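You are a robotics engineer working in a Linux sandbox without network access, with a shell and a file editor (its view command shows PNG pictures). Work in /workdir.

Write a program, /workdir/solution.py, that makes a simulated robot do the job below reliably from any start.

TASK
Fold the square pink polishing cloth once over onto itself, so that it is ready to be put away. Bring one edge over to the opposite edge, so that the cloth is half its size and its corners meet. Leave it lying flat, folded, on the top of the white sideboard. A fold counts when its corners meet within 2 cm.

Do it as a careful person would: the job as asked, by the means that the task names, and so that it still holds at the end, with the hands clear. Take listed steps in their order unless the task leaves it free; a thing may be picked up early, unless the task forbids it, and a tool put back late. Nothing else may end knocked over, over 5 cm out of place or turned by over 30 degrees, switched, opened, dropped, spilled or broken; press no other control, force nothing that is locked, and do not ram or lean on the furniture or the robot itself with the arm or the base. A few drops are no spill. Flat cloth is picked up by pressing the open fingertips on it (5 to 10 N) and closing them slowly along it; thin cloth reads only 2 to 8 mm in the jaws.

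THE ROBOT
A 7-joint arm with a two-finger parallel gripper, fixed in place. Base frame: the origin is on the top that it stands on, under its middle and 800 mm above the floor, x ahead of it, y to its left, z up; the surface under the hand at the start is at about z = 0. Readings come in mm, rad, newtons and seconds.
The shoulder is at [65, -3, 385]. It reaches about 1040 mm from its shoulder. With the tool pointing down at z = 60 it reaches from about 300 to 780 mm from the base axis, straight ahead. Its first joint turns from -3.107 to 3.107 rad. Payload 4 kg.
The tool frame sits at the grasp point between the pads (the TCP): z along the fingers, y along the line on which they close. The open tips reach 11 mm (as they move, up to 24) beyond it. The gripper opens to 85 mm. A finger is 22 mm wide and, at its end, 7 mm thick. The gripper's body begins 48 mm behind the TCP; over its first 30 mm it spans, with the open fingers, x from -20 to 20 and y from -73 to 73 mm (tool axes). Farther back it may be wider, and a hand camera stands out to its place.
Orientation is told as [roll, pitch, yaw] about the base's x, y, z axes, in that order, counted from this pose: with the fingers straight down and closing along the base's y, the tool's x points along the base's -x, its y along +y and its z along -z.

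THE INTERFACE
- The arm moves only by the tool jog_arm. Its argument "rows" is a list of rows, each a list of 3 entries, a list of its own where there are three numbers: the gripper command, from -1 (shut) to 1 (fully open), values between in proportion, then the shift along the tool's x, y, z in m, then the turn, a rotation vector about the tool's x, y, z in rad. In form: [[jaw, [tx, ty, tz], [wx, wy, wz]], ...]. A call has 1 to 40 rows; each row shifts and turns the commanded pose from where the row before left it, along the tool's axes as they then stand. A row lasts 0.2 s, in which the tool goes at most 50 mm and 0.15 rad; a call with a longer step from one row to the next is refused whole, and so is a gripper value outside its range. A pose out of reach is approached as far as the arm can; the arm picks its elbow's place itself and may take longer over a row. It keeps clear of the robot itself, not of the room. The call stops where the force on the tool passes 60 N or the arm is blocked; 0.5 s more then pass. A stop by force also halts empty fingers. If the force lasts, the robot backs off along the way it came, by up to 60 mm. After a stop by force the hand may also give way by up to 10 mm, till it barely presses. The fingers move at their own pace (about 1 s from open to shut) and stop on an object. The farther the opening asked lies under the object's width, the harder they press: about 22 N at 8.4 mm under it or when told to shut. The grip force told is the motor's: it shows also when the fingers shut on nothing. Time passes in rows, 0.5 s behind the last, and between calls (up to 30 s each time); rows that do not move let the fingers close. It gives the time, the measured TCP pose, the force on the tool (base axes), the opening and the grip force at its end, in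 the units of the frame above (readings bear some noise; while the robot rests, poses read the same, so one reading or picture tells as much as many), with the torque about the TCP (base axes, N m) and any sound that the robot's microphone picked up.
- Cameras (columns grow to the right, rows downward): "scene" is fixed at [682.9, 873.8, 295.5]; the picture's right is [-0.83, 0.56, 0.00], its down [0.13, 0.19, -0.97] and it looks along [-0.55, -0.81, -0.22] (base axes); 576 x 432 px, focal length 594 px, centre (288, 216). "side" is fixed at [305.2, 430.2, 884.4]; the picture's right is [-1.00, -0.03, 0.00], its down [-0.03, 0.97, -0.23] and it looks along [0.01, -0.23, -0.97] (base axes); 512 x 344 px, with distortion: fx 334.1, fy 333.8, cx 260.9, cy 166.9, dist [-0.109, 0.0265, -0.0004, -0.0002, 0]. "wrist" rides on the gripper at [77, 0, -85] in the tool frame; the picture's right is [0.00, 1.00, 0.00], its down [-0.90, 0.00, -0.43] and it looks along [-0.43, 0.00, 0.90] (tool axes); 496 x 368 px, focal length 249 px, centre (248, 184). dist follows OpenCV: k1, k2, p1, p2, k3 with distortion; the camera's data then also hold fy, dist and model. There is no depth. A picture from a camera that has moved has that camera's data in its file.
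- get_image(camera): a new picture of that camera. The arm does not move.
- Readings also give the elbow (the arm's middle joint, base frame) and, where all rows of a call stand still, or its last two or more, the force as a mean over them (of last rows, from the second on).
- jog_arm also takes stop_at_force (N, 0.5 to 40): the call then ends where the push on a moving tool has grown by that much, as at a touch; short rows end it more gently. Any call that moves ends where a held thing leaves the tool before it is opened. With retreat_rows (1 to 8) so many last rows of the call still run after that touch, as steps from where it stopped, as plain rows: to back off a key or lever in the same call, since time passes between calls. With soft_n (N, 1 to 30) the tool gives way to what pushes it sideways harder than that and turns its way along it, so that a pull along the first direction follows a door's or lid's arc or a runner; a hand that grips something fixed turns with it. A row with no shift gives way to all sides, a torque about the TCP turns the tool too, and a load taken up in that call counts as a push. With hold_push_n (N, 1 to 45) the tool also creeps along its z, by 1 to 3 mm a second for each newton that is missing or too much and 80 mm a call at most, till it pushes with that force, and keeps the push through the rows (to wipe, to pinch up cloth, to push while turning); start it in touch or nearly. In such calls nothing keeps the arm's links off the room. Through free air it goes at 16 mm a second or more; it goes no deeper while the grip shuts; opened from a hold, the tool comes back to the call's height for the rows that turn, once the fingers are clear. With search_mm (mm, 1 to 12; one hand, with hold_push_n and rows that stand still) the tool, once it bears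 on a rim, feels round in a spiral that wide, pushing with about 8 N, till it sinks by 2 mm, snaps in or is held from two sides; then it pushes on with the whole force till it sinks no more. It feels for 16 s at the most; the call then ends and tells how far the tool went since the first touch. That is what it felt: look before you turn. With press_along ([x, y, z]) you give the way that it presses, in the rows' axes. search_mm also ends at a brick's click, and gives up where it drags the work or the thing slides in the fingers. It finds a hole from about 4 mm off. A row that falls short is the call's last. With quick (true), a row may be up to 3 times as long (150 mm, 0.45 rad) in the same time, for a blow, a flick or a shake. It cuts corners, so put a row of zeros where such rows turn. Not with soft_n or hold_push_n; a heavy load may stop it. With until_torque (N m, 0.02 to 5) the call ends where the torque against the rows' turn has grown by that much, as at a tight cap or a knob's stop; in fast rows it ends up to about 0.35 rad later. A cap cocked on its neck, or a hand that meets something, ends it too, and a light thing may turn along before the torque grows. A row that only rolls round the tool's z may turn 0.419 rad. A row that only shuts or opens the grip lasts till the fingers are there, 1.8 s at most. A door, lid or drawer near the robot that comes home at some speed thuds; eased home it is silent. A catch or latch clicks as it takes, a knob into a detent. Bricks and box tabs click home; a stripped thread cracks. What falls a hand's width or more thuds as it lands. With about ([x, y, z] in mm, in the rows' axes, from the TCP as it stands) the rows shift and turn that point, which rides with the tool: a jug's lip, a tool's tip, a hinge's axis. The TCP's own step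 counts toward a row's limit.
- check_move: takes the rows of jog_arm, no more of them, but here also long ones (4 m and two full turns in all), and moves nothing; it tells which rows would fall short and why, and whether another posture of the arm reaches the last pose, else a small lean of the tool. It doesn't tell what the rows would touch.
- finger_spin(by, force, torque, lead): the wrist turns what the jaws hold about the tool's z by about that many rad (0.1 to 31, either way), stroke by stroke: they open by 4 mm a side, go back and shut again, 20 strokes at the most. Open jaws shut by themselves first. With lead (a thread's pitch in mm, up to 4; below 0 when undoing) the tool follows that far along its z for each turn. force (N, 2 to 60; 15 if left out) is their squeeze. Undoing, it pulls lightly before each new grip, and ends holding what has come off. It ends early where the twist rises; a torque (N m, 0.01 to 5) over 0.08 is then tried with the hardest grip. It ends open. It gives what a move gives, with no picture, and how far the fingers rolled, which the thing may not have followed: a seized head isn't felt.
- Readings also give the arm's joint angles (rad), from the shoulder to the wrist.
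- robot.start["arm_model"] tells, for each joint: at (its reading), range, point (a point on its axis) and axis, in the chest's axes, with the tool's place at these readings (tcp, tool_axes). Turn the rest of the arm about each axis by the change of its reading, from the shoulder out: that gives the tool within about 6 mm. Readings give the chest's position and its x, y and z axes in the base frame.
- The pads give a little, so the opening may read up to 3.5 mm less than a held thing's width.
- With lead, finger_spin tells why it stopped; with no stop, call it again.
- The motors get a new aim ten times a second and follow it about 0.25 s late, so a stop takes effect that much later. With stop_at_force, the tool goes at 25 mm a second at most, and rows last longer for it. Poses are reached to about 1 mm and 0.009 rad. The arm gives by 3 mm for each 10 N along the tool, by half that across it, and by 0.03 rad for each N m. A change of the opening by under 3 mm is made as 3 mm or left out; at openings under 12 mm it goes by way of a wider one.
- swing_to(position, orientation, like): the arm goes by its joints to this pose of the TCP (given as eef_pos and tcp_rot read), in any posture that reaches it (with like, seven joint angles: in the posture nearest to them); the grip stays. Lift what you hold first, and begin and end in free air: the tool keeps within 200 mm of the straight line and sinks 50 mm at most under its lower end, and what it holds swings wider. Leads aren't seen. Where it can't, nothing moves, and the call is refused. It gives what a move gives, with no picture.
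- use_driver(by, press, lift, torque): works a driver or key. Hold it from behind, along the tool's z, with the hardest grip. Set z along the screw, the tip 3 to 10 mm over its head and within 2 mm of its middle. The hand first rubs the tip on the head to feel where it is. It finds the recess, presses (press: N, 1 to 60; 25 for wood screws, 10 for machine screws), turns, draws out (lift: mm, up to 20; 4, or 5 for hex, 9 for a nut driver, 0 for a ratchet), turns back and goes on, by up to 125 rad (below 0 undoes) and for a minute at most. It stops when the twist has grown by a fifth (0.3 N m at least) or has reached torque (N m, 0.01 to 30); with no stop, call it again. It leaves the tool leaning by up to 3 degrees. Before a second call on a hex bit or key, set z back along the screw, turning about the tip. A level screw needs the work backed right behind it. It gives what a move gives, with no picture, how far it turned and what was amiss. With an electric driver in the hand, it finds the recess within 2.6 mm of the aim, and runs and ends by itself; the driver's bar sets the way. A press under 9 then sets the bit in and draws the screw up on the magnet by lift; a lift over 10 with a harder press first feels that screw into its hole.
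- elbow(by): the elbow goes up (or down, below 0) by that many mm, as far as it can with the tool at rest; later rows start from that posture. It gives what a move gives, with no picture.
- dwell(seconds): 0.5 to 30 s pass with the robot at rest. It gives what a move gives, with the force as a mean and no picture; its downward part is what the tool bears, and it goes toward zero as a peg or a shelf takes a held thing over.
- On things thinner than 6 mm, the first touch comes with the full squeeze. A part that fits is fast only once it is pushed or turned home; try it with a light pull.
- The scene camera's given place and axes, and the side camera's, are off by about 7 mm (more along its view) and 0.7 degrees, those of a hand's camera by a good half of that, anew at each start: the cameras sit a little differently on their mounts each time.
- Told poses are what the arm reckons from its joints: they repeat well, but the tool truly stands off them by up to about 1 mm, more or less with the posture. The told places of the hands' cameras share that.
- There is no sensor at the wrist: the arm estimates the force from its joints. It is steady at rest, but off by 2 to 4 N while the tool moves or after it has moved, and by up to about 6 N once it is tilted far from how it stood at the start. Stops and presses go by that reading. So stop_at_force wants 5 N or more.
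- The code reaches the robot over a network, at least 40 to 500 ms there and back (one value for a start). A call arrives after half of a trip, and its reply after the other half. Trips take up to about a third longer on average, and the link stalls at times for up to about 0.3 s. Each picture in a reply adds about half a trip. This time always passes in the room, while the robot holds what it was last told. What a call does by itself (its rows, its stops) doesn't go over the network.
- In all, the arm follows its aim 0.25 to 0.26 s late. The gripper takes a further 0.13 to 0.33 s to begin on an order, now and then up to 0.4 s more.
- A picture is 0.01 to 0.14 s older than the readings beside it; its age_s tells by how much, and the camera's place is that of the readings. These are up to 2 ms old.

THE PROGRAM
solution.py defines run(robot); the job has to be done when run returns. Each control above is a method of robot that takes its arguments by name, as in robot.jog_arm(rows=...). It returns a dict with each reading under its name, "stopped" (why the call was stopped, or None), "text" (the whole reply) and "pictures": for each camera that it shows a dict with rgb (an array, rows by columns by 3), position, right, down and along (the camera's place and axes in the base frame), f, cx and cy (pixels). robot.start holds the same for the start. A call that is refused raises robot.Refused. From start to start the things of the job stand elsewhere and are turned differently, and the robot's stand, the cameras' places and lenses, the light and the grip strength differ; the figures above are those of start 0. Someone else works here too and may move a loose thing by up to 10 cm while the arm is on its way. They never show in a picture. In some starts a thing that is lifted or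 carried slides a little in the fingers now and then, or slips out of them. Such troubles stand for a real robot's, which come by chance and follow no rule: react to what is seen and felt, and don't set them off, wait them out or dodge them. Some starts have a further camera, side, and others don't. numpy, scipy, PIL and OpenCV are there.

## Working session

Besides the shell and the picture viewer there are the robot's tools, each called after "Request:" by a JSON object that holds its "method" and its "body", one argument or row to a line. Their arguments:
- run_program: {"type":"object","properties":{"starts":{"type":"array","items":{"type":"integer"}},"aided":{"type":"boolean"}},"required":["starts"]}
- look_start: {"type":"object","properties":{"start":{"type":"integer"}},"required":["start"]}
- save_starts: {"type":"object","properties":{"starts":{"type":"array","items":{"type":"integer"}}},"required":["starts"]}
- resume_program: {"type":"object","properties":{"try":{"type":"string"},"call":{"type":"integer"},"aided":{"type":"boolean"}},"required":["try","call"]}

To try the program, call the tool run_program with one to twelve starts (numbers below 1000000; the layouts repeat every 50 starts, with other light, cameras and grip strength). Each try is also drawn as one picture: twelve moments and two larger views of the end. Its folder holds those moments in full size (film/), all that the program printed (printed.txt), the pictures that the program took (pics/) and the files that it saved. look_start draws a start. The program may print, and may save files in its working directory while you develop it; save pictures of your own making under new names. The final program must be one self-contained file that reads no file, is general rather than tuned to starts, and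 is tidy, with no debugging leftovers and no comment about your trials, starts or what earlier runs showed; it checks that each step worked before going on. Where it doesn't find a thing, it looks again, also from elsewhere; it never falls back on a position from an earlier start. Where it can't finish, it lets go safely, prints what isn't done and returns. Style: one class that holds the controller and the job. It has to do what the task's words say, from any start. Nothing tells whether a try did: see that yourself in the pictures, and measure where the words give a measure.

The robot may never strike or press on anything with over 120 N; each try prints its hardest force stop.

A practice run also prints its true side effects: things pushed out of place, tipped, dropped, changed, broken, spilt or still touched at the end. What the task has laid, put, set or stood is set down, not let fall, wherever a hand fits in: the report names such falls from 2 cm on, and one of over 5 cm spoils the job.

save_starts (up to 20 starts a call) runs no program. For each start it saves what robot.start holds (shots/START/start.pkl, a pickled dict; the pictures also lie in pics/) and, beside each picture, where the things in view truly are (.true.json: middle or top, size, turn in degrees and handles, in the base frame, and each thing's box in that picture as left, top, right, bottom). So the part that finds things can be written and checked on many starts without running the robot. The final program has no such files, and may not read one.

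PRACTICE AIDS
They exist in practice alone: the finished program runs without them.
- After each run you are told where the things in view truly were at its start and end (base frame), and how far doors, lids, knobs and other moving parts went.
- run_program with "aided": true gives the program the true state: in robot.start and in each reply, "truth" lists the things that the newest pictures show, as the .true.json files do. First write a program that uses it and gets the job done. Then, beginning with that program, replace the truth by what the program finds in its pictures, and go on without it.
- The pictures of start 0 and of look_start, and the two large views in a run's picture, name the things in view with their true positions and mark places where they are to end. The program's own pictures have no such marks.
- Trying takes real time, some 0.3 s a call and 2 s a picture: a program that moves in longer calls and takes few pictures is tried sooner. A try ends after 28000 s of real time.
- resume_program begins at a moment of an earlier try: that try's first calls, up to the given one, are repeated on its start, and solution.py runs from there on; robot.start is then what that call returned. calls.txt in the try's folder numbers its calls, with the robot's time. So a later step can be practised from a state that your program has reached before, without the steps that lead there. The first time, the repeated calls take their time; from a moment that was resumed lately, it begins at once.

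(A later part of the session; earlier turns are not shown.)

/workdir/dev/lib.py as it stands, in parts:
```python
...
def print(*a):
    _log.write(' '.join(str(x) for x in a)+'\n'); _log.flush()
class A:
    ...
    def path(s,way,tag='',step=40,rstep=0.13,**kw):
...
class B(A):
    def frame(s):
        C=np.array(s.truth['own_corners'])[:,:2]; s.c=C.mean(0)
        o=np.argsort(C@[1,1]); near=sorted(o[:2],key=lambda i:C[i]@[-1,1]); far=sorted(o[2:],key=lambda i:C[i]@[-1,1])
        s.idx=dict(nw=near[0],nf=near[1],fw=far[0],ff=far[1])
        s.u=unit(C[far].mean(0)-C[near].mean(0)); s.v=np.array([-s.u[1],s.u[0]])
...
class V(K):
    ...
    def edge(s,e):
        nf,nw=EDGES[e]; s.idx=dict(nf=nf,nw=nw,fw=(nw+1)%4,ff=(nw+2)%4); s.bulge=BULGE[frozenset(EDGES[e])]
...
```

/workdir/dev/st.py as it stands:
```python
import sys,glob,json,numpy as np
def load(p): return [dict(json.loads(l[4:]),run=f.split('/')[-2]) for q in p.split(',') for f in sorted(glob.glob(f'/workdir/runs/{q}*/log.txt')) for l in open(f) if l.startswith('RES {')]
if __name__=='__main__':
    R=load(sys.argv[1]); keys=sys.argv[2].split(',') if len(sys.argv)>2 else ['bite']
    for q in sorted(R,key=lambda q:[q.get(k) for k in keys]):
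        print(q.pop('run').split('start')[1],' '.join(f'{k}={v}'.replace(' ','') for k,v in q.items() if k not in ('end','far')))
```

Request:
{"method": "run_program", "body": {
  "starts": [0,1,2,3,4,5,6,8],
  "aided": true
}}

```text
start 0: the program crashed; ended at 46 s after 19 calls; force stops 0; side effects: polish cloth is still touched; picture: runs/024_start0/film.png
truly, at the start (base frame, mm): polishing cloth middle [403.0, 273.0, 1.0], its own corners [[396.0, 448.0, 1.0], [233.0, 274.0, 1.0], [408.0, 107.0, 1.0], [571.0, 282.0, 1.0]], 100% lying open; sideboard top top [370.0, 266.0, 0.0], turned -135.0 degrees; top sideboard drawer middle [324.0, 313.0, -170.0], slid to 0.0 (shut 0.0, open 308.0)
truly, at the end (base frame, mm): polishing cloth middle [336.0, 382.0, 3.0], its own corners [[510.0, 388.0, 1.0], [323.0, 536.0, -3.0], [185.0, 375.0, 36.0], [339.0, 217.0, 1.0]], 91% lying open; sideboard top top [370.0, 266.0, 0.0], turned -135.0 degrees; top sideboard drawer middle [324.0, 313.0, -170.0], slid to 0.0 (shut 0.0, open 308.0); bottom right findings cabinet drawer middle [664.0, 403.0, 29.0], slid to 0.0 (shut 0.0, open 125.0); third right findings cabinet drawer middle [664.0, 403.0, 102.0], slid to 0.0 (shut 0.0, open 125.0); second right findings cabinet drawer middle [664.0, 403.0, 175.0], slid to 0.0 (shut 0.0, open 125.0); top right findings cabinet drawer middle [664.0, 403.0, 248.0], slid to 0.0 (shut 0.0, open 125.0); bottom third findings cabinet drawer middle [733.0, 472.0, 29.0], slid to 0.0 (shut 0.0, open 125.0); third third findings cabinet drawer middle [733.0, 472.0, 102.0], slid to 0.0 (shut 0.0, open 125.0)
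truly, parts that move: top sideboard drawer slides from 0 (shut) to 308 (open) mm: 0 at the start, 0 to 0 on the way, 0 at the end; second right findings cabinet drawer slides from 0 (shut) to 125 (open) mm: 0 at the start, 0 to 0 on the way, 0 at the end; third right findings cabinet drawer slides from 0 (shut) to 125 (open) mm: 0 at the start, 0 to 0 on the way, 0 at the end; top right findings cabinet drawer slides from 0 (shut) to 125 (open) mm: 0 at the start, 0 to 0 on the way, 0 at the end; bottom right findings cabinet drawer slides from 0 (shut) to 125 (open) mm: 0 at the start, 0 to 0 on the way, 0 at the end; second third findings cabinet drawer slides from 0 (shut) to 125 (open) mm: 0 at the start, 0 to 0 on the way, 0 at the end; third third findings cabinet drawer slides from 0 (shut) to 125 (open) mm: 0 at the start, 0 to 0 on the way, 0 at the end; top third findings cabinet drawer slides from 0 (shut) to 125 (open) mm: 0 at the start, 0 to 0 on the way, 0 at the end
blocked

start 1: the program crashed; ended at 58 s after 24 calls; force stops 0; side effects: polish cloth is still touched; picture: runs/024_start1/film.png
truly, at the start (base frame, mm): polishing cloth middle [474.0, 344.0, 1.0], its own corners [[467.0, 519.0, 1.0], [304.0, 345.0, 1.0], [479.0, 178.0, 1.0], [642.0, 352.0, 1.0]], 100% lying open; sideboard top top [441.0, 337.0, 0.0], turned -135.0 degrees; top sideboard drawer middle [394.0, 383.0, -170.0], slid to 0.0 (shut 0.0, open 308.0); second right findings cabinet drawer middle [735.0, 474.0, 175.0], slid to 0.0 (shut 0.0, open 125.0); top right findings cabinet drawer middle [735.0, 474.0, 248.0], slid to 0.0 (shut 0.0, open 125.0); third right findings cabinet drawer middle [735.0, 474.0, 102.0], slid to 0.0 (shut 0.0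, open 125.0)
truly, at the end (base frame, mm): polishing cloth middle [341.0, 384.0, 4.0], its own corners [[341.0, 212.0, 1.0], [508.0, 383.0, 1.0], [324.0, 532.0, -1.0], [199.0, 363.0, 39.0]], 90% lying open; sideboard top top [441.0, 337.0, 0.0], turned -135.0 degrees; top sideboard drawer middle [394.0, 383.0, -170.0], slid to 0.0 (shut 0.0, open 308.0); bottom right findings cabinet drawer middle [735.0, 474.0, 29.0], slid to 0.0 (shut 0.0, open 125.0); third right findings cabinet drawer middle [735.0, 474.0, 102.0], slid to 0.0 (shut 0.0, open 125.0)
truly, parts that move: top sideboard drawer slides from 0 (shut) to 308 (open) mm: 0 at the start, 0 to 0 on the way, 0 at the end; second right findings cabinet drawer slides from 0 (shut) to 125 (open) mm: 0 at the start, 0 to 0 on the way, 0 at the end; top right findings cabinet drawer slides from 0 (shut) to 125 (open) mm: 0 at the start, 0 to 0 on the way, 0 at the end; third right findings cabinet drawer slides from 0 (shut) to 125 (open) mm: 0 at the start, 0 to 0 on the way, 0 at the end; bottom right findings cabinet drawer slides from 0 (shut) to 125 (open) mm: 0 at the start, 0 to 0 on the way, 0 at the end; bottom third findings cabinet drawer slides from 0 (shut) to 125 (open) mm: 0 at the start, 0 to 0 on the way, 0 at the end; third third findings cabinet drawer slides from 0 (shut) to 125 (open) mm: 0 at the start, 0 to 0 on the way, 0 at the end; second third findings cabinet drawer slides from 0 (shut) to 125 (open) mm: 0 at the start, 0 to 0 on the way, 0 at the end
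blocked

start 2: the program crashed; ended at 40 s after 19 calls; force stops 0; side effects: polish cloth is still touched; picture: runs/024_start2/film.png
truly, at the start (base frame, mm): polishing cloth middle [474.0, 344.0, 1.0], its own corners [[467.0, 519.0, 1.0], [304.0, 345.0, 1.0], [479.0, 178.0, 1.0], [642.0, 352.0, 1.0]], 100% lying open; sideboard top top [441.0, 337.0, 0.0], turned -135.0 degrees; top sideboard drawer middle [394.0, 383.0, -170.0], slid to 0.0 (shut 0.0, open 308.0)
truly, at the end (base frame, mm): polishing cloth middle [343.0, 385.0, 3.0], its own corners [[227.0, 338.0, 2.0], [333.0, 219.0, 1.0], [505.0, 388.0, 1.0], [342.0, 530.0, 44.0]], 88% lying open; sideboard top top [441.0, 337.0, 0.0], turned -135.0 degrees; top sideboard drawer middle [394.0, 383.0, -170.0], slid to 0.0 (shut 0.0, open 308.0); bottom right findings cabinet drawer middle [735.0, 474.0, 29.0], slid to 0.0 (shut 0.0, open 125.0); third right findings cabinet drawer middle [735.0, 474.0, 102.0], slid to 0.0 (shut 0.0, open 125.0)
truly, parts that move: top sideboard drawer slides from 0 (shut) to 308 (open) mm: 0 at the start, 0 to 0 on the way, 0 at the end; second right findings cabinet drawer slides from 0 (shut) to 125 (open) mm: 0 at the start, 0 to 0 on the way, 0 at the end; third right findings cabinet drawer slides from 0 (shut) to 125 (open) mm: 0 at the start, 0 to 0 on the way, 0 at the end; top right findings cabinet drawer slides from 0 (shut) to 125 (open) mm: 0 at the start, 0 to 0 on the way, 0 at the end; bottom right findings cabinet drawer slides from 0 (shut) to 125 (open) mm: 0 at the start, 0 to 0 on the way, 0 at the end
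blocked

start 3: the program crashed; ended at 41 s after 24 calls; force stops 0; side effects: none; picture: runs/024_start3/film.png
truly, at the start (base frame, mm): polishing cloth middle [403.0, 344.0, 1.0], its own corners [[396.0, 519.0, 1.0], [233.0, 345.0, 1.0], [408.0, 178.0, 1.0], [571.0, 352.0, 1.0]], 100% lying open; sideboard top top [371.0, 337.0, 0.0], turned -135.0 degrees
truly, at the end (base frame, mm): polishing cloth middle [283.0, 435.0, -3.0], its own corners [[309.0, 582.0, -46.0], [141.0, 411.0, -45.0], [282.0, 271.0, 1.0], [449.0, 442.0, 1.0]], 88% lying open; sideboard top top [371.0, 337.0, 0.0], turned -135.0 degrees; top sideboard drawer middle [324.0, 383.0, -170.0], slid to 0.0 (shut 0.0, open 308.0); bottom right findings cabinet drawer middle [664.0, 473.0, 29.0], slid to 0.0 (shut 0.0, open 125.0); third right findings cabinet drawer middle [664.0, 473.0, 102.0], slid to 0.0 (shut 0.0, open 125.0); second right findings cabinet drawer middle [664.0, 473.0, 175.0], slid to 0.0 (shut 0.0, open 125.0)
truly, parts that move: second right findings cabinet drawer slides from 0 (shut) to 125 (open) mm: 0 at the start, 0 to 0 on the way, 0 at the end; top sideboard drawer slides from 0 (shut) to 308 (open) mm: 0 at the start, 0 to 0 on the way, 0 at the end; third right findings cabinet drawer slides from 0 (shut) to 125 (open) mm: 0 at the start, 0 to 0 on the way, 0 at the end; top right findings cabinet drawer slides from 0 (shut) to 125 (open) mm: 0 at the start, 0 to 0 on the way, 0 at the end; bottom right findings cabinet drawer slides from 0 (shut) to 125 (open) mm: 0 at the start, 0 to 0 on the way, 0 at the end; second third findings cabinet drawer slides from 0 (shut) to 125 (open) mm: 0 at the start, 0 to 0 on the way, 0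 at the end; third third findings cabinet drawer slides from 0 (shut) to 125 (open) mm: 0 at the start, 0 to 0 on the way, 0 at the end; top third findings cabinet drawer slides from 0 (shut) to 125 (open) mm: 0 at the start, 0 to 0 on the way, 0 at the end
blocked

start 4: the program crashed; ended at 34 s after 19 calls; force stops 0; side effects: polish cloth is still touched; picture: runs/024_start4/film.png
truly, at the start (base frame, mm): polishing cloth middle [439.0, 309.0, 1.0], its own corners [[431.0, 484.0, 1.0], [268.0, 309.0, 1.0], [443.0, 143.0, 1.0], [606.0, 317.0, 1.0]], 100% lying open; sideboard top top [406.0, 301.0, 0.0], turned -135.0 degrees
truly, at the end (base frame, mm): polishing cloth middle [343.0, 375.0, 2.0], its own corners [[517.0, 377.0, 1.0], [348.0, 540.0, 19.0], [185.0, 372.0, 27.0], [344.0, 208.0, 1.0]], 96% lying open; sideboard top top [406.0, 301.0, 0.0], turned -135.0 degrees; top sideboard drawer middle [359.0, 348.0, -170.0], slid to 0.0 (shut 0.0, open 308.0); bottom right findings cabinet drawer middle [700.0, 438.0, 29.0], slid to 0.0 (shut 0.0, open 125.0); third right findings cabinet drawer middle [700.0, 438.0, 102.0], slid to 0.0 (shut 0.0, open 125.0); second right findings cabinet drawer middle [700.0, 438.0, 175.0], slid to 0.0 (shut 0.0, open 125.0)
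truly, parts that move: top sideboard drawer slides from 0 (shut) to 308 (open) mm: 0 at the start, 0 to 0 on the way, 0 at the end; second right findings cabinet drawer slides from 0 (shut) to 125 (open) mm: 0 at the start, 0 to 0 on the way, 0 at the end; third right findings cabinet drawer slides from 0 (shut) to 125 (open) mm: 0 at the start, 0 to 0 on the way, 0 at the end; top right findings cabinet drawer slides from 0 (shut) to 125 (open) mm: 0 at the start, 0 to 0 on the way, 0 at the end; bottom right findings cabinet drawer slides from 0 (shut) to 125 (open) mm: 0 at the start, 0 to 0 on the way, 0 at the end; second third findings cabinet drawer slides from 0 (shut) to 125 (open) mm: 0 at the start, 0 to 0 on the way, 0 at the end; third third findings cabinet drawer slides from 0 (shut) to 125 (open) mm: 0 at the start, 0 to 0 on the way, 0 at the end; top third findings cabinet drawer slides from 0 (shut) to 125 (open) mm: 0 at the start, 0 to 0 on the way, 0 at the end
blocked

start 5: the program crashed; ended at 39 s after 19 calls; force stops 0; side effects: polish cloth is still touched; picture: runs/024_start5/film.png
truly, at the start (base frame, mm): polishing cloth middle [439.0, 379.0, 1.0], its own corners [[432.0, 554.0, 1.0], [268.0, 380.0, 1.0], [443.0, 213.0, 1.0], [606.0, 388.0, 1.0]], 100% lying open; sideboard top top [406.0, 372.0, 0.0], turned -135.0 degrees; top sideboard drawer middle [359.0, 419.0, -170.0], slid to 0.0 (shut 0.0, open 308.0)
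truly, at the end (base frame, mm): polishing cloth middle [310.0, 416.0, 2.0], its own corners [[144.0, 408.0, 26.0], [305.0, 247.0, 1.0], [476.0, 417.0, 1.0], [299.0, 577.0, 0.0]], 97% lying open; sideboard top top [406.0, 372.0, 0.0], turned -135.0 degrees; bottom right findings cabinet drawer middle [700.0, 509.0, 29.0], slid to 0.0 (shut 0.0, open 125.0)
truly, parts that move: top sideboard drawer slides from 0 (shut) to 308 (open) mm: 0 at the start, 0 to 0 on the way, 0 at the end; second right findings cabinet drawer slides from 0 (shut) to 125 (open) mm: 0 at the start, 0 to 0 on the way, 0 at the end; third right findings cabinet drawer slides from 0 (shut) to 125 (open) mm: 0 at the start, 0 to 0 on the way, 0 at the end; top right findings cabinet drawer slides from 0 (shut) to 125 (open) mm: 0 at the start, 0 to 0 on the way, 0 at the end; bottom right findings cabinet drawer slides from 0 (shut) to 125 (open) mm: 0 at the start, 0 to 0 on the way, 0 at the end; bottom third findings cabinet drawer slides from 0 (shut) to 125 (open) mm: 0 at the start, 0 to 0 on the way, 0 at the end; third third findings cabinet drawer slides from 0 (shut) to 125 (open) mm: 0 at the start, 0 to 0 on the way, 0 at the end; second third findings cabinet drawer slides from 0 (shut) to 125 (open) mm: 0 at the start, 0 to 0 on the way, 0 at the end
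blocked

start 6: the program crashed; ended at 48 s after 29 calls; force stops 0; side effects: none; picture: runs/024_start6/film.png
truly, at the start (base frame, mm): polishing cloth middle [439.0, 309.0, 1.0], its own corners [[431.0, 484.0, 1.0], [268.0, 309.0, 1.0], [443.0, 143.0, 1.0], [606.0, 317.0, 1.0]], 100% lying open; sideboard top top [406.0, 301.0, 0.0], turned -135.0 degrees
truly, at the end (base frame, mm): polishing cloth middle [321.0, 406.0, -4.0], its own corners [[172.0, 378.0, -45.0], [314.0, 239.0, 1.0], [485.0, 410.0, 1.0], [341.0, 549.0, -45.0]], 88% lying open; sideboard top top [406.0, 301.0, 0.0], turned -135.0 degrees; top sideboard drawer middle [359.0, 348.0, -170.0], slid to 0.0 (shut 0.0, open 308.0)
truly, parts that move: top sideboard drawer slides from 0 (shut) to 308 (open) mm: 0 at the start, 0 to 0 on the way, 0 at the end; bottom right findings cabinet drawer slides from 0 (shut) to 125 (open) mm: 0 at the start, 0 to 0 on the way, 0 at the end
blocked

start 8: the program crashed; ended at 35 s after 19 calls; force stops 0; side effects: polish cloth is still touched; picture: runs/024_start8/film.png
truly, at the start (base frame, mm): polishing cloth middle [474.0, 344.0, 1.0], its own corners [[467.0, 519.0, 1.0], [304.0, 345.0, 1.0], [479.0, 178.0, 1.0], [642.0, 352.0, 1.0]], 100% lying open; sideboard top top [441.0, 337.0, 0.0], turned -135.0 degrees; top sideboard drawer middle [394.0, 383.0, -170.0], slid to 0.0 (shut 0.0, open 308.0)
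truly, at the end (base frame, mm): polishing cloth middle [347.0, 383.0, 4.0], its own corners [[198.0, 359.0, 38.0], [335.0, 215.0, 1.0], [511.0, 382.0, 1.0], [351.0, 538.0, 37.0]], 91% lying open; sideboard top top [441.0, 337.0, 0.0], turned -135.0 degrees; bottom right findings cabinet drawer middle [735.0, 474.0, 29.0], slid to 0.0 (shut 0.0, open 125.0); third right findings cabinet drawer middle [735.0, 474.0, 102.0], slid to 0.0 (shut 0.0, open 125.0)
truly, parts that move: top sideboard drawer slides from 0 (shut) to 308 (open) mm: 0 at the start, 0 to 0 on the way, 0 at the end; second right findings cabinet drawer slides from 0 (shut) to 125 (open) mm: 0 at the start, 0 to 0 on the way, 0 at the end; third right findings cabinet drawer slides from 0 (shut) to 125 (open) mm: 0 at the start, 0 to 0 on the way, 0 at the end; top right findings cabinet drawer slides from 0 (shut) to 125 (open) mm: 0 at the start, 0 to 0 on the way, 0 at the end; bottom right findings cabinet drawer slides from 0 (shut) to 125 (open) mm: 0 at the start, 0 to 0 on the way, 0 at the end; second third findings cabinet drawer slides from 0 (shut) to 125 (open) mm: 0 at the start, 0 to 0 on the way, 0 at the end; top third findings cabinet drawer slides from 0 (shut) to 125 (open) mm: 0 at the start, 0 to 0 on the way, 0 at the end
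blocked
```

```bash
cd /workdir; python3 dev/st.py 024 p,e; grep -h -o "elbow v [-0-9]*" runs/024*/log.txt | sort -k3 -n | head -2; AT='[300,430,15.]' python3 dev/ms.py 024 scene 300
```

```text
elbow v -234
elbow v -234
```

View /workdir/pics/m.png

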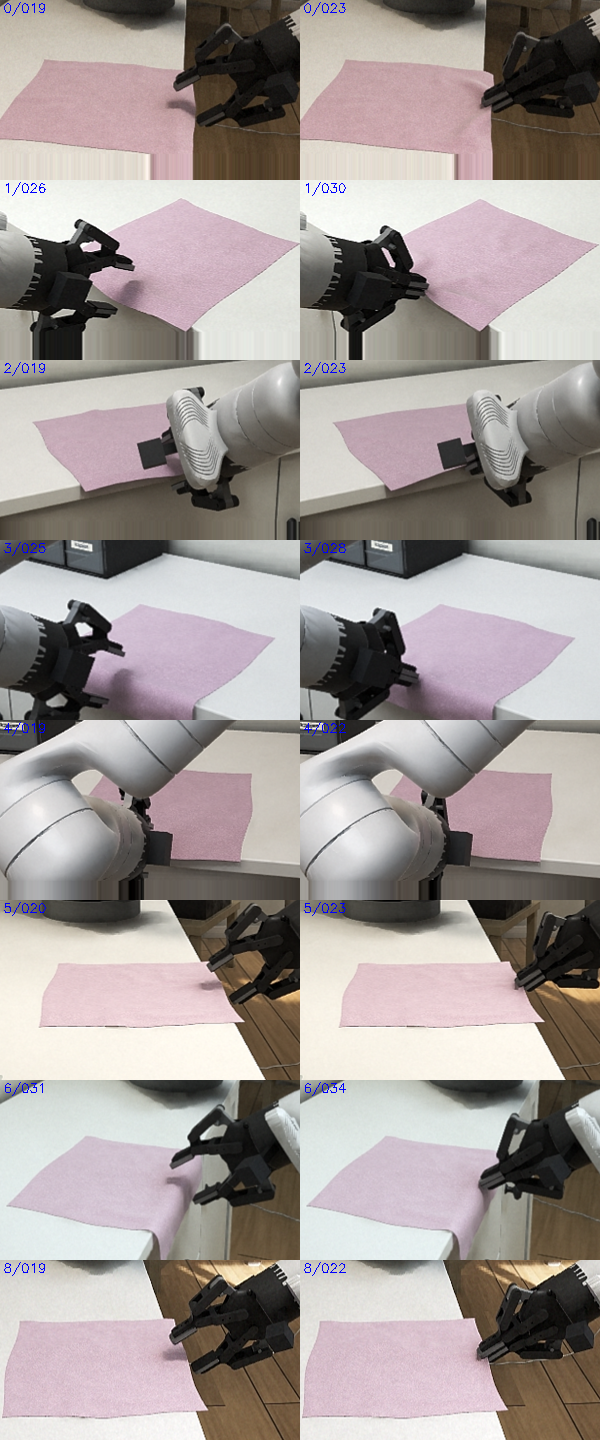

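```bash
cd /workdir; grep -v "'nf'" runs/024_start4/log.txt | tail -14 | cut -c1-220; python3 - <<'E'
import pickle,numpy as np
s=pickle.load(open('/workdir/shots/4/start.pkl','rb'))
print(s['arm_model'])
E
```

```text
 t 18.7 p [401.8, 321.7, 26.0] rot [0.002, -0.007, -2.354] F [-0.5, -0.7, 1.2] w 70.6 g 0.0 stop None []
      elbow v -49 z 624 [0.782, 0.965, 0.044, 1.766, -0.086, 0.419, 0.11]
 t 20.2 p [401.6, 321.3, 17.5] rot [0.002, -0.005, -2.355] F [0.5, -0.2, 0.5] w 70.6 g 0.0 stop stopped in row 5: the force on the tool changed by as much as was asked; the commanded pose now lies on the row's line, as f
      elbow v -49 z 618 [0.78, 0.984, 0.042, 1.766, -0.086, 0.398, 0.11]
drag t 22.5 p [345.5, 377.0, 17.3] rot [0.004, -0.003, -2.355] F [2.8, -0.7, 4.6] w 70.9 g 1.5 stop None []
      elbow v 15 z 616 [0.963, 0.988, 0.065, 1.756, -0.129, 0.407, -0.023]
 t 23.8 p [342.6, 376.5, 117.1] rot [0.003, -0.002, -2.355] F [-0.2, 0.1, -1.7] w 70.6 g 0.1 stop None []
      elbow v 11 z 686 [0.984, 0.771, 0.089, 1.772, -0.105, 0.604, -0.049]
at t 26.7 p [247.8, 474.2, 17.3] rot [0.953, 0.004, -2.353] F [-0.9, -0.1, -0.4] w 50.0 g 0.1 stop None []
      elbow v 293 z 394 [1.728, 1.541, 0.499, 0.815, 0.157, 1.506, -0.801]
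close t 30.6 p [247.6, 474.0, 17.2] rot [0.951, 0.004, -2.353] F [-1.6, -0.9, -0.4] w 1.4 g 40.9 stop None []
      elbow v 294 z 395 [1.728, 1.539, 0.499, 0.819, 0.157, 1.503, -0.801]
 t 34.5 p [292.3, 430.8, 33.0] rot [-0.649, 0.002, -2.348] F [1.9, 1.1, -1.2] w 1.4 g 41.5 stop stopped in row 15: the arm was blocked (upper arm on something outside); the commanded pose is now the measured one []
      elbow v -234 z 530 [0.297, 1.227, -0.618, 1.714, -0.134, 0.429, 0.344]
{'at': [1.26955, 0.68661, -0.05306, 1.43937, 0.03927, 1.01631, 1.81113], 'range': [[-3.05433, 3.05433], [-2.19911, 2.19911], [-3.05433, 3.05433], [0.03491, 2.53073], [-3.05433, 3.05433], [-2.04204, 2.04204], [-3.05433, 3.05433]], 'point': [[60.0, 0.0, -128.3], [65.1, -1.6, 0.0], [110.8, 123.9, 162.8], [144.2, 252.8, 325.7], [180.1, 426.7, 216.2], [201.3, 514.2, 160.5], [201.1, 514.3, -7.0]], 'axis': [[0.0, 0.0, 1.0], [-0.955, 0.2967, 0.0], [-0.1881, -0.6053, -0.7734], [-0.9658, 0.2572, 0.0336], [-0.2017, -0.8261, 0.5262], [-0.9714, 0.2373, 0.0001], [0.0, -0.0004, 1.0]], 'slides': [False, False, False, False, False, False, False], 'tcp': [201.1, 514.4, -149.0], 'tool_axes': [[-1.0, -0.0007, 0.0], [-0.0007, 1.0, 0.0004], [0.0, 0.0004, -1.0]]}
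```

```bash
cd /workdir; nproc; cat runs/020_start856/pics/026_wrist.json; python3 - <<'E'
import cv2,glob,numpy as np
fs=[sorted(glob.glob(r+'/pics/*wrist.png')) for r in sorted(glob.glob('runs/020*'))]
ims=[cv2.resize(cv2.imread(f[-1]),(397,294),interpolation=cv2.INTER_AREA) for f in fs]
cv2.imwrite('pics/m.png',np.vstack([np.hstack(ims[i:i+4]) for i in range(0,12,4)]))
E
```

```text
2
{"position": [321.9, 370.8, 285.4], "right": [0.7054, 0.7088, 0.0013], "down": [0.6394, -0.6371, 0.4304], "along": [0.3059, -0.3028, -0.9026], "f": 249.4, "cx": 248.0, "cy": 184.0, "age_s": 0.03}
```

View /workdir/pics/m.png

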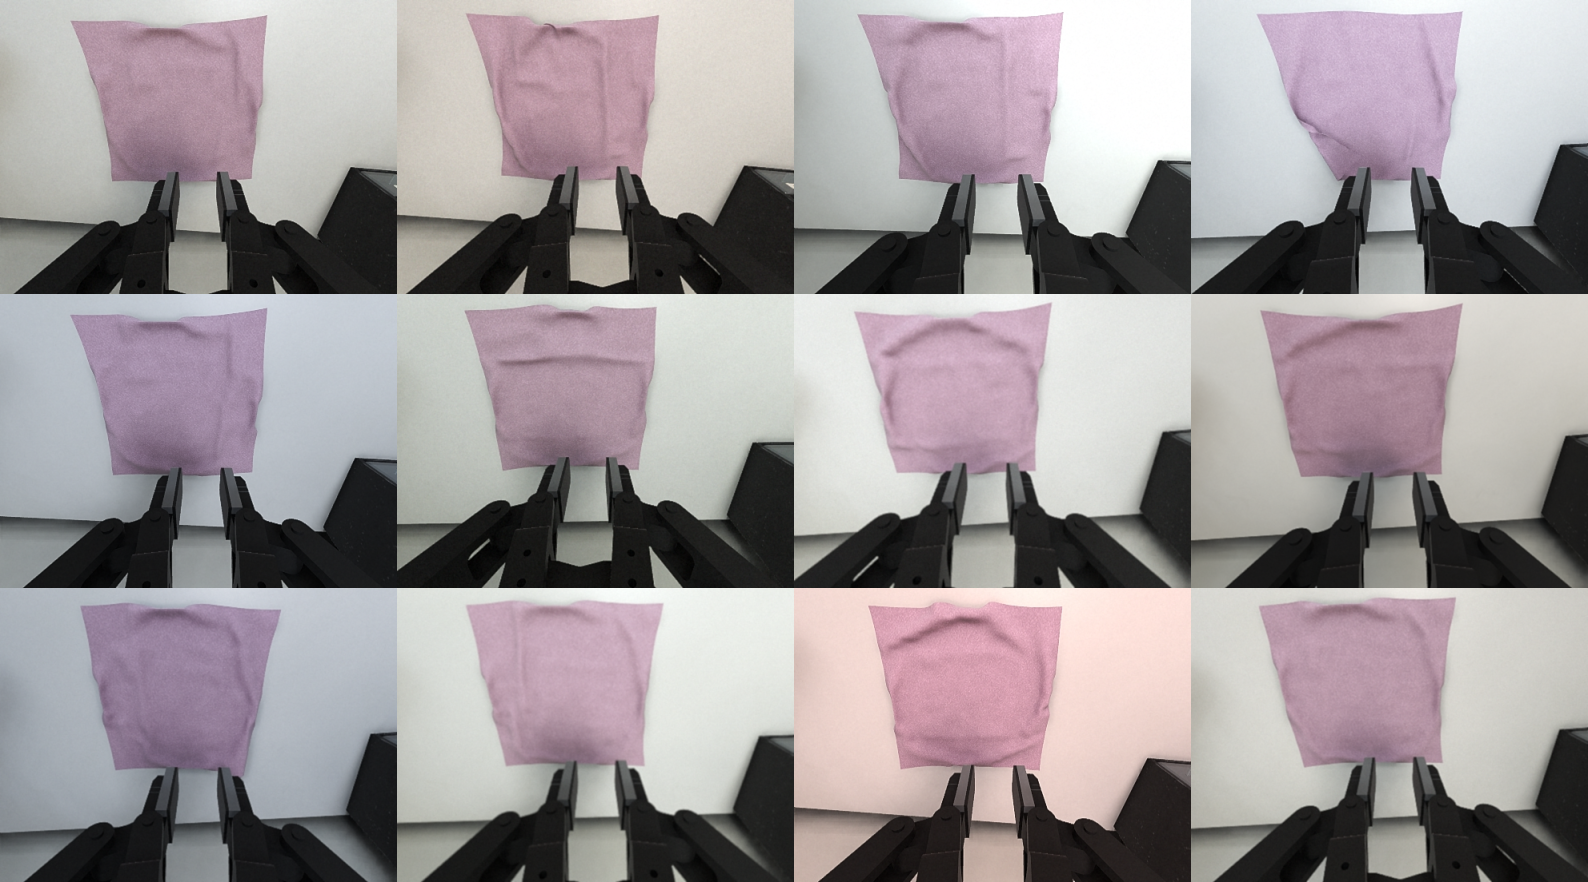

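```bash
cd /workdir; cat > core.py <<'E'
"""Fold a square cloth once over onto itself with one hand."""
import cv2
import numpy as np
from scipy.optimize import least_squares
from scipy.spatial.transform import Rotation

TOOL_DOWN = np.diag([-1.0, 1.0, -1.0])   # the tool's axes at zero roll, pitch and yaw
TIP = 24.5           # mm from the TCP to the tips of nearly shut fingers
CLOTH_Z = 1.0        # mm, height of the cloth's outline when it lies flat
LOOK_Z = 290.0       # mm, TCP height at which the hand camera sees the whole cloth
BITE = 21.5          # mm of the edge that the inner finger gathers
PINCH_OPENING = 30.0
PINCH_ASIDE = -8.0   # mm to the left of the edge's middle
HELD_WIDTH = 0.6     # mm; shut jaws that read less are empty


class Trouble(Exception):
    """A step did not work."""


def unit(v):
    return np.asarray(v, float) / np.linalg.norm(v)


def left_of(v):
    return np.array([-v[1], v[0]])


def heading(v):
    return float(np.arctan2(v[1], v[0]))


def angle_between(a, b):
    return float(np.arctan2(left_of(a) @ b, a @ b))


def turned(v, angle):
    return v * np.cos(angle) + left_of(v) * np.sin(angle)


class ClothFolder:
    """The controller and the job. Lengths are in mm, in the base frame."""

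    def __init__(self, robot):
        self.robot = robot
        self.reading = robot.start
        self.opening = float(robot.start["width"])
        self.mount = np.zeros(6)     # the hand camera's error: shift, then turn

    # ---------------------------------------------------------------- motion

    @property
    def position(self):
        return np.array(self.reading["eef_pos"], float)

    @property
    def axes(self):
        return Rotation.from_euler("xyz", self.reading["tcp_rot"]).as_matrix() @ TOOL_DOWN

    @property
    def holding(self):
        return self.opening == 0 and self.reading["width"] > HELD_WIDTH

    @staticmethod
    def pose(xy, height, forward, lean=0.0):
        """Tool pose with the fingertips at xy and height, closing along forward.

        The hand leans forward by lean degrees, so that its tips trail.
        """
        ahead, down = np.append(forward, 0.0), np.array([0.0, 0.0, -1.0])
        cos, sin = np.cos(np.radians(lean)), np.sin(np.radians(lean))
        y, z = ahead * cos + down * sin, down * cos - ahead * sin
        return np.append(xy, height) - TIP * z, np.column_stack([np.cross(y, z), y, z])

    def command(self, control, **arguments):
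        self.reading = getattr(self.robot, control)(**arguments)
        stopped = self.reading["stopped"]
        if stopped and "blocked" in stopped:
            raise Trouble("the arm was blocked")
        return stopped

    def jog(self, steps, **options):
        rows = [[float(np.clip(opening / 42.5 - 1, -1, 1)), [float(x) / 1000 for x in shift],
                 [float(x) for x in turn]] for opening, shift, turn in steps]
        for first in range(0, len(rows), 40):
            stopped = self.command("jog_arm", rows=rows[first:first + 40], **options)
            if stopped:
                return stopped
        return None

    def move(self, *poses, step=30.0, turn_step=0.13, opening=None, **options):
        """Go through the poses in straight lines; returns why it stopped early, if it did."""
        if opening is not None:
            self.opening = opening
        position, axes, steps = self.position, self.axes, []
        for goal, goal_axes in poses:
            turn = Rotation.from_matrix(axes.T @ goal_axes).as_rotvec()
            count = int(np.ceil(max(np.linalg.norm(goal - position) / step,
                                    np.linalg.norm(turn) / turn_step, 1.0)))
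            for _ in range(count):
                steps.append((self.opening, axes.T @ (goal - position) / count, turn / count))
                axes = axes @ Rotation.from_rotvec(turn / count).as_matrix()
            position = goal
        return self.jog(steps, **options)

    def work_jaws(self, openings, **options):
        self.opening = openings[-1]
        return self.jog([(opening, np.zeros(3), np.zeros(3)) for opening in openings], **options)

    def rise(self, height, **options):
        goal = self.position
        goal[2] = max(goal[2], height + TIP)
        self.move((goal, self.axes), step=15.0, **options)

    def swing(self, xy, z, forward):
        """Go by the joints to a pose pointing down, with the elbow upright over the arm's line."""
        azimuth = heading(xy)
        wrist = (heading(forward) - azimuth + 1.5 * np.pi) % (2 * np.pi) - np.pi
        yaw = (heading(forward) + 0.5 * np.pi) % (2 * np.pi) - np.pi
        self.command("swing_to", position=[float(xy[0]), float(xy[1]), float(z)], orientation=[0.0, 0.0, yaw],
                     like=[azimuth, 0.6, 0.0, 1.75, 0.0, 0.8, wrist])

    def touch_down(self, xy, forward, opening, clear=12.0, force=5.0):
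        """Set the fingertips down on xy, feeling for the last millimetres."""
        self.move(self.pose(xy, 45.0, forward), opening=opening)
        self.move(self.pose(xy, clear, forward), step=15.0)
        if not self.move(self.pose(xy, -20.0, forward), step=4.0, stop_at_force=force):
            raise Trouble("the fingers felt no surface")

    # ---------------------------------------------------------------- vision

    def picture(self, camera="wrist"):
        return self.robot.get_image(camera=camera)["pictures"][camera]

    @staticmethod
    def camera_frame(picture, mount):
        axes = np.column_stack([picture["right"], picture["down"], picture["along"]])
        place = np.asarray(picture["position"], float) + axes @ mount[:3]
        return place, axes @ Rotation.from_rotvec(mount[3:]).as_matrix()

    def on_top(self, picture, pixels, z=CLOTH_Z, mount=None):
        """Where the rays through these pixels meet the level plane at z."""
        place, axes = self.camera_frame(picture, self.mount if mount is None else mount)
        lens = np.array([[picture["f"], 0, picture["cx"]], [0, picture.get("fy", picture["f"]), picture["cy"]],
                         [0, 0, 1.0]])
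        flat = cv2.undistortPoints(np.asarray(pixels, float).reshape(-1, 1, 2) + 0.5, lens,
                                   np.array(picture.get("dist", np.zeros(5)), float)).reshape(-1, 2)
        rays = np.column_stack([flat, np.ones(len(flat))]) @ axes.T
        return place[:2] + rays[:, :2] * (z - place[2]) / np.minimum(rays[:, 2:], -1e-3)

    def in_picture(self, picture, xy, z=CLOTH_Z):
        """The hand camera's pixels for points at height z."""
        place, axes = self.camera_frame(picture, self.mount)
        xy = np.asarray(xy, float)
        seen = (np.concatenate([xy, np.full(xy.shape[:-1] + (1,), z)], axis=-1) - place) @ axes
        return (picture["f"] * seen[..., :2] / np.maximum(seen[..., 2:], 1.0)
                + [picture["cx"] - 0.5, picture["cy"] - 0.5])

    @staticmethod
    def segment(picture):
        """Pinkness (above 0 on the cloth, whatever the colour cast) and brightness (1 on white)."""
        rgb = cv2.GaussianBlur(np.asarray(picture["rgb"], np.float32), (0, 0), 1.0)
        total = rgb.sum(axis=2)
        bright = total / max(np.percentile(total, 95), 1.0)
        pink = (total - 3 * rgb[..., 1]) / (total + 60)
        white = np.percentile(pink[bright > 0.75], 15)
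        lit = pink[bright > 0.3]
        peak = np.percentile(lit, 99.7)
        if peak - white < 0.06:
            return np.full_like(pink, -1.0), bright
        cloth = np.median(lit[lit > (white + peak) / 2])
        return np.where(bright > 0.18, (pink - white) / (cloth - white) - 0.5, -0.5).astype(np.float32), bright

    def outline(self, picture):
        """Pixels round the largest pink patch, and which of them are the cloth's own edge."""
        pink, bright = self.segment(picture)
        fine = cv2.resize(pink, None, fx=3, fy=3, interpolation=cv2.INTER_LINEAR) > 0
        contours, _ = cv2.findContours(fine.astype(np.uint8), cv2.RETR_EXTERNAL, cv2.CHAIN_APPROX_NONE)
        contour = max(contours, key=cv2.contourArea, default=None)
        if contour is None or cv2.contourArea(contour) < 9 * 300:
            return None, None
        pixels = (contour[::3, 0] - 1) / 3.0
        hidden = np.pad(((bright < 0.35) & (pink < 0))[1:-1, 1:-1], 1, constant_values=True).astype(np.uint8)
        hidden = cv2.dilate(hidden, np.ones((13, 13), np.uint8))
        columns, rows = np.round(pixels).astype(int).T
        return pixels, hidden[rows, columns] == 0

    def sighting(self, pictures):
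        """The cloth's rough middle, from the picture that shows most of it."""
        best, most = None, 40.0 ** 2
        for picture in pictures:
            pixels, _ = self.outline(picture)
            if pixels is not None:
                middle, sides, _ = cv2.minAreaRect(self.on_top(picture, pixels, mount=np.zeros(6)).astype(np.float32))
                if max(sides) < 450 and 250 < np.hypot(*middle) < 900 and sides[0] * sides[1] > most:
                    best, most = np.array(middle), sides[0] * sides[1]
        return best

    @staticmethod
    def corners_of(points, forward):
        """Near right, far right, far left and near left corner, as seen along forward."""
        angle = np.radians(cv2.minAreaRect(points.astype(np.float32))[2])
        sides = [turned(np.array([1.0, 0.0]), angle + k * np.pi / 2) for k in range(4)]
        ahead = max(sides, key=lambda side: side @ forward)
        left = left_of(ahead)
        return np.array([points[np.argmax(points @ (a * ahead + b * left))]
                         for a, b in ((-1, -1), (1, -1), (1, 1), (-1, 1))])

    def calibrate(self, pictures):
        """Find the hand camera's error from the outline that several of its pictures must share.

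        The first picture shows the whole cloth. Returns what is left of their disagreement.
        """
        outlines = [self.outline(picture) for picture in pictures]
        if any(pixels is None or clear.sum() < 40 for pixels, clear in outlines):
            return np.inf

        def mismatch(mount):
            whole = self.on_top(pictures[0], outlines[0][0], mount=mount)
            middle = whole.mean(axis=0)
            known = (whole - middle) @ [1, 1j]
            seen = np.concatenate([self.on_top(picture, pixels[clear][::4], mount=mount) - middle
                                   for picture, (pixels, clear) in zip(pictures[1:], outlines[1:])]) @ [1, 1j]
            return abs(seen) - np.interp(np.angle(seen), np.angle(known), abs(known), period=2 * np.pi)

        spread = np.array([4.0, 4.0, 4.0, 0.007, 0.007, 0.007])
        fit = least_squares(lambda x: np.concatenate([mismatch(x * spread) / 1.5, x]), np.zeros(6), loss="soft_l1")
        left_over = np.percentile(abs(mismatch(fit.x * spread)), 80)
        if left_over < 2.5:
            self.mount = fit.x * spread
        return left_over

    def clearance_map(self, pictures, middle):
        """Grid points round the middle, and how far the bare top reaches round each."""
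        cell = 5.0
        span = np.arange(-450, 451, cell)
        grid = np.stack(np.meshgrid(span + middle[0], span + middle[1]), axis=-1)
        free = np.zeros(grid.shape[:2], np.uint8)
        for picture in pictures:
            pink, bright = self.segment(picture)
            steep = np.hypot(cv2.Sobel(bright, cv2.CV_32F, 1, 0), cv2.Sobel(bright, cv2.CV_32F, 0, 1)) / 8
            cloth = cv2.dilate((pink > 0).astype(np.uint8), np.ones((13, 13), np.uint8)) > 0
            smooth = (((steep < 0.02) & (bright > 0.45)) | (cloth & (bright > 0.3))).astype(np.uint8)
            labels = cv2.connectedComponents(smooth, connectivity=4)[1]
            counts = np.bincount(labels[(pink > 0) & (labels > 0)], minlength=2)
            pixels = self.in_picture(picture, grid).astype(np.float32)
            free |= cv2.remap((labels == max(np.argmax(counts), 1)).astype(np.uint8), pixels, None, cv2.INTER_NEAREST)
        free = cv2.morphologyEx(free, cv2.MORPH_CLOSE, np.ones((3, 3), np.uint8))
        return grid, cell * cv2.distanceTransform(np.pad(free, 1), cv2.DIST_L2, 5)[1:-1, 1:-1]
E
cat > dev/t1.py <<'E'
import sys,pickle,json,glob,numpy as np,cv2,time
sys.path.insert(0,'/workdir'); from core import *
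class R: pass
ims=[]
for k in range(20):
    r=R(); r.start=pickle.load(open(f'/workdir/shots/{k}/start.pkl','rb')); f=ClothFolder(r); tr=None
    for j in glob.glob(f'/workdir/shots/{k}/pics/*.true.json'):
        t=json.load(open(j)); t=t['things'] if isinstance(t,dict) else t
        for x in t:
            if x['name']=='polishing cloth': tr=np.array(x['centre'][:2])
    o=[]
    for c,p in r.start['pictures'].items():
        s=f.sighting([p]); o.append((c,None if s is None else int(np.linalg.norm(s-tr))))
    t=time.time(); s=f.sighting(r.start['pictures'].values()); print(k,o,'all',int(np.linalg.norm(s-tr)),round(time.time()-t,2))
print({c:[k for k in p] for c,p in r.start['pictures'].items()})
E
python3 dev/t1.py
```

```text
0 [('scene', 15), ('wrist', 2), ('side', 11)] all 2 0.05
1 [('scene', None), ('wrist', 4), ('side', 1)] all 1 0.09
2 [('scene', 32), ('wrist', 6), ('side', 2)] all 32 0.05
3 [('scene', None), ('wrist', 7), ('side', 3)] all 7 0.09
4 [('scene', 36), ('wrist', 5), ('side', 7)] all 7 0.05
5 [('scene', 36), ('wrist', 6), ('side', 6)] all 36 0.05
6 [('scene', 4), ('wrist', 10), ('side', 6)] all 10 0.05
7 [('scene', 13), ('wrist', 66), ('side', 4)] all 13 0.05
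8 [('scene', 7), ('wrist', 58), ('side', 9)] all 9 0.05
9 [('scene', 57), ('wrist', 1), ('side', 4)] all 57 0.05
10 [('scene', 5), ('wrist', 15), ('side', 10)] all 10 0.05
11 [('scene', 16), ('wrist', 6), ('side', 6)] all 6 0.06
12 [('scene', 9), ('wrist', 30), ('side', 3)] all 3 0.06
13 [('scene', 17), ('wrist', 21), ('side', 6)] all 6 0.05
14 [('scene', 12), ('wrist', 5), ('side', 4)] all 12 0.05
15 [('scene', 16), ('wrist', 8), ('side', 7)] all 16 0.05
16 [('scene', 28), ('wrist', 33), ('side', 6)] all 28 0.05
17 [('scene', None), ('wrist', 6), ('side', 9)] all 6 0.05
18 [('scene', 11), ('wrist', 10), ('side', 8)] all 11 0.05
19 [('scene', 9), ('wrist', 11), ('side', 0)] all 9 0.05
{'scene': ['position', 'right', 'down', 'along', 'f', 'cx', 'cy', 'age_s', 'rgb'], 'wrist': ['position', 'right', 'down', 'along', 'f', 'cx', 'cy', 'age_s', 'rgb'], 'side': ['position', 'right', 'down', 'along', 'f', 'cx', 'cy', 'fy', 'dist', 'model', 'age_s', 'rgb']}
```

```bash
cd /workdir; cat > dev/t2.py <<'E'
import sys,pickle,numpy as np,cv2
sys.path.insert(0,'/workdir'); from core import *
class R: pass
ims=[]
for k in (1,3,17,9):
    r=R(); r.start=pickle.load(open(f'/workdir/shots/{k}/start.pkl','rb')); f=ClothFolder(r); p=r.start['pictures']['scene']
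    pink,b=f.segment(p); im=p['rgb'][...,::-1].copy(); m=cv2.cvtColor((np.clip(pink+0.5,0,1)*255).astype(np.uint8),cv2.COLOR_GRAY2BGR)
    ims.append(cv2.resize(np.vstack([im,m]),None,fx=.6,fy=.6,interpolation=cv2.INTER_AREA))
cv2.imwrite('pics/m.png',np.hstack(ims))
E
python3 dev/t2.py
```

```text
(no output)
```

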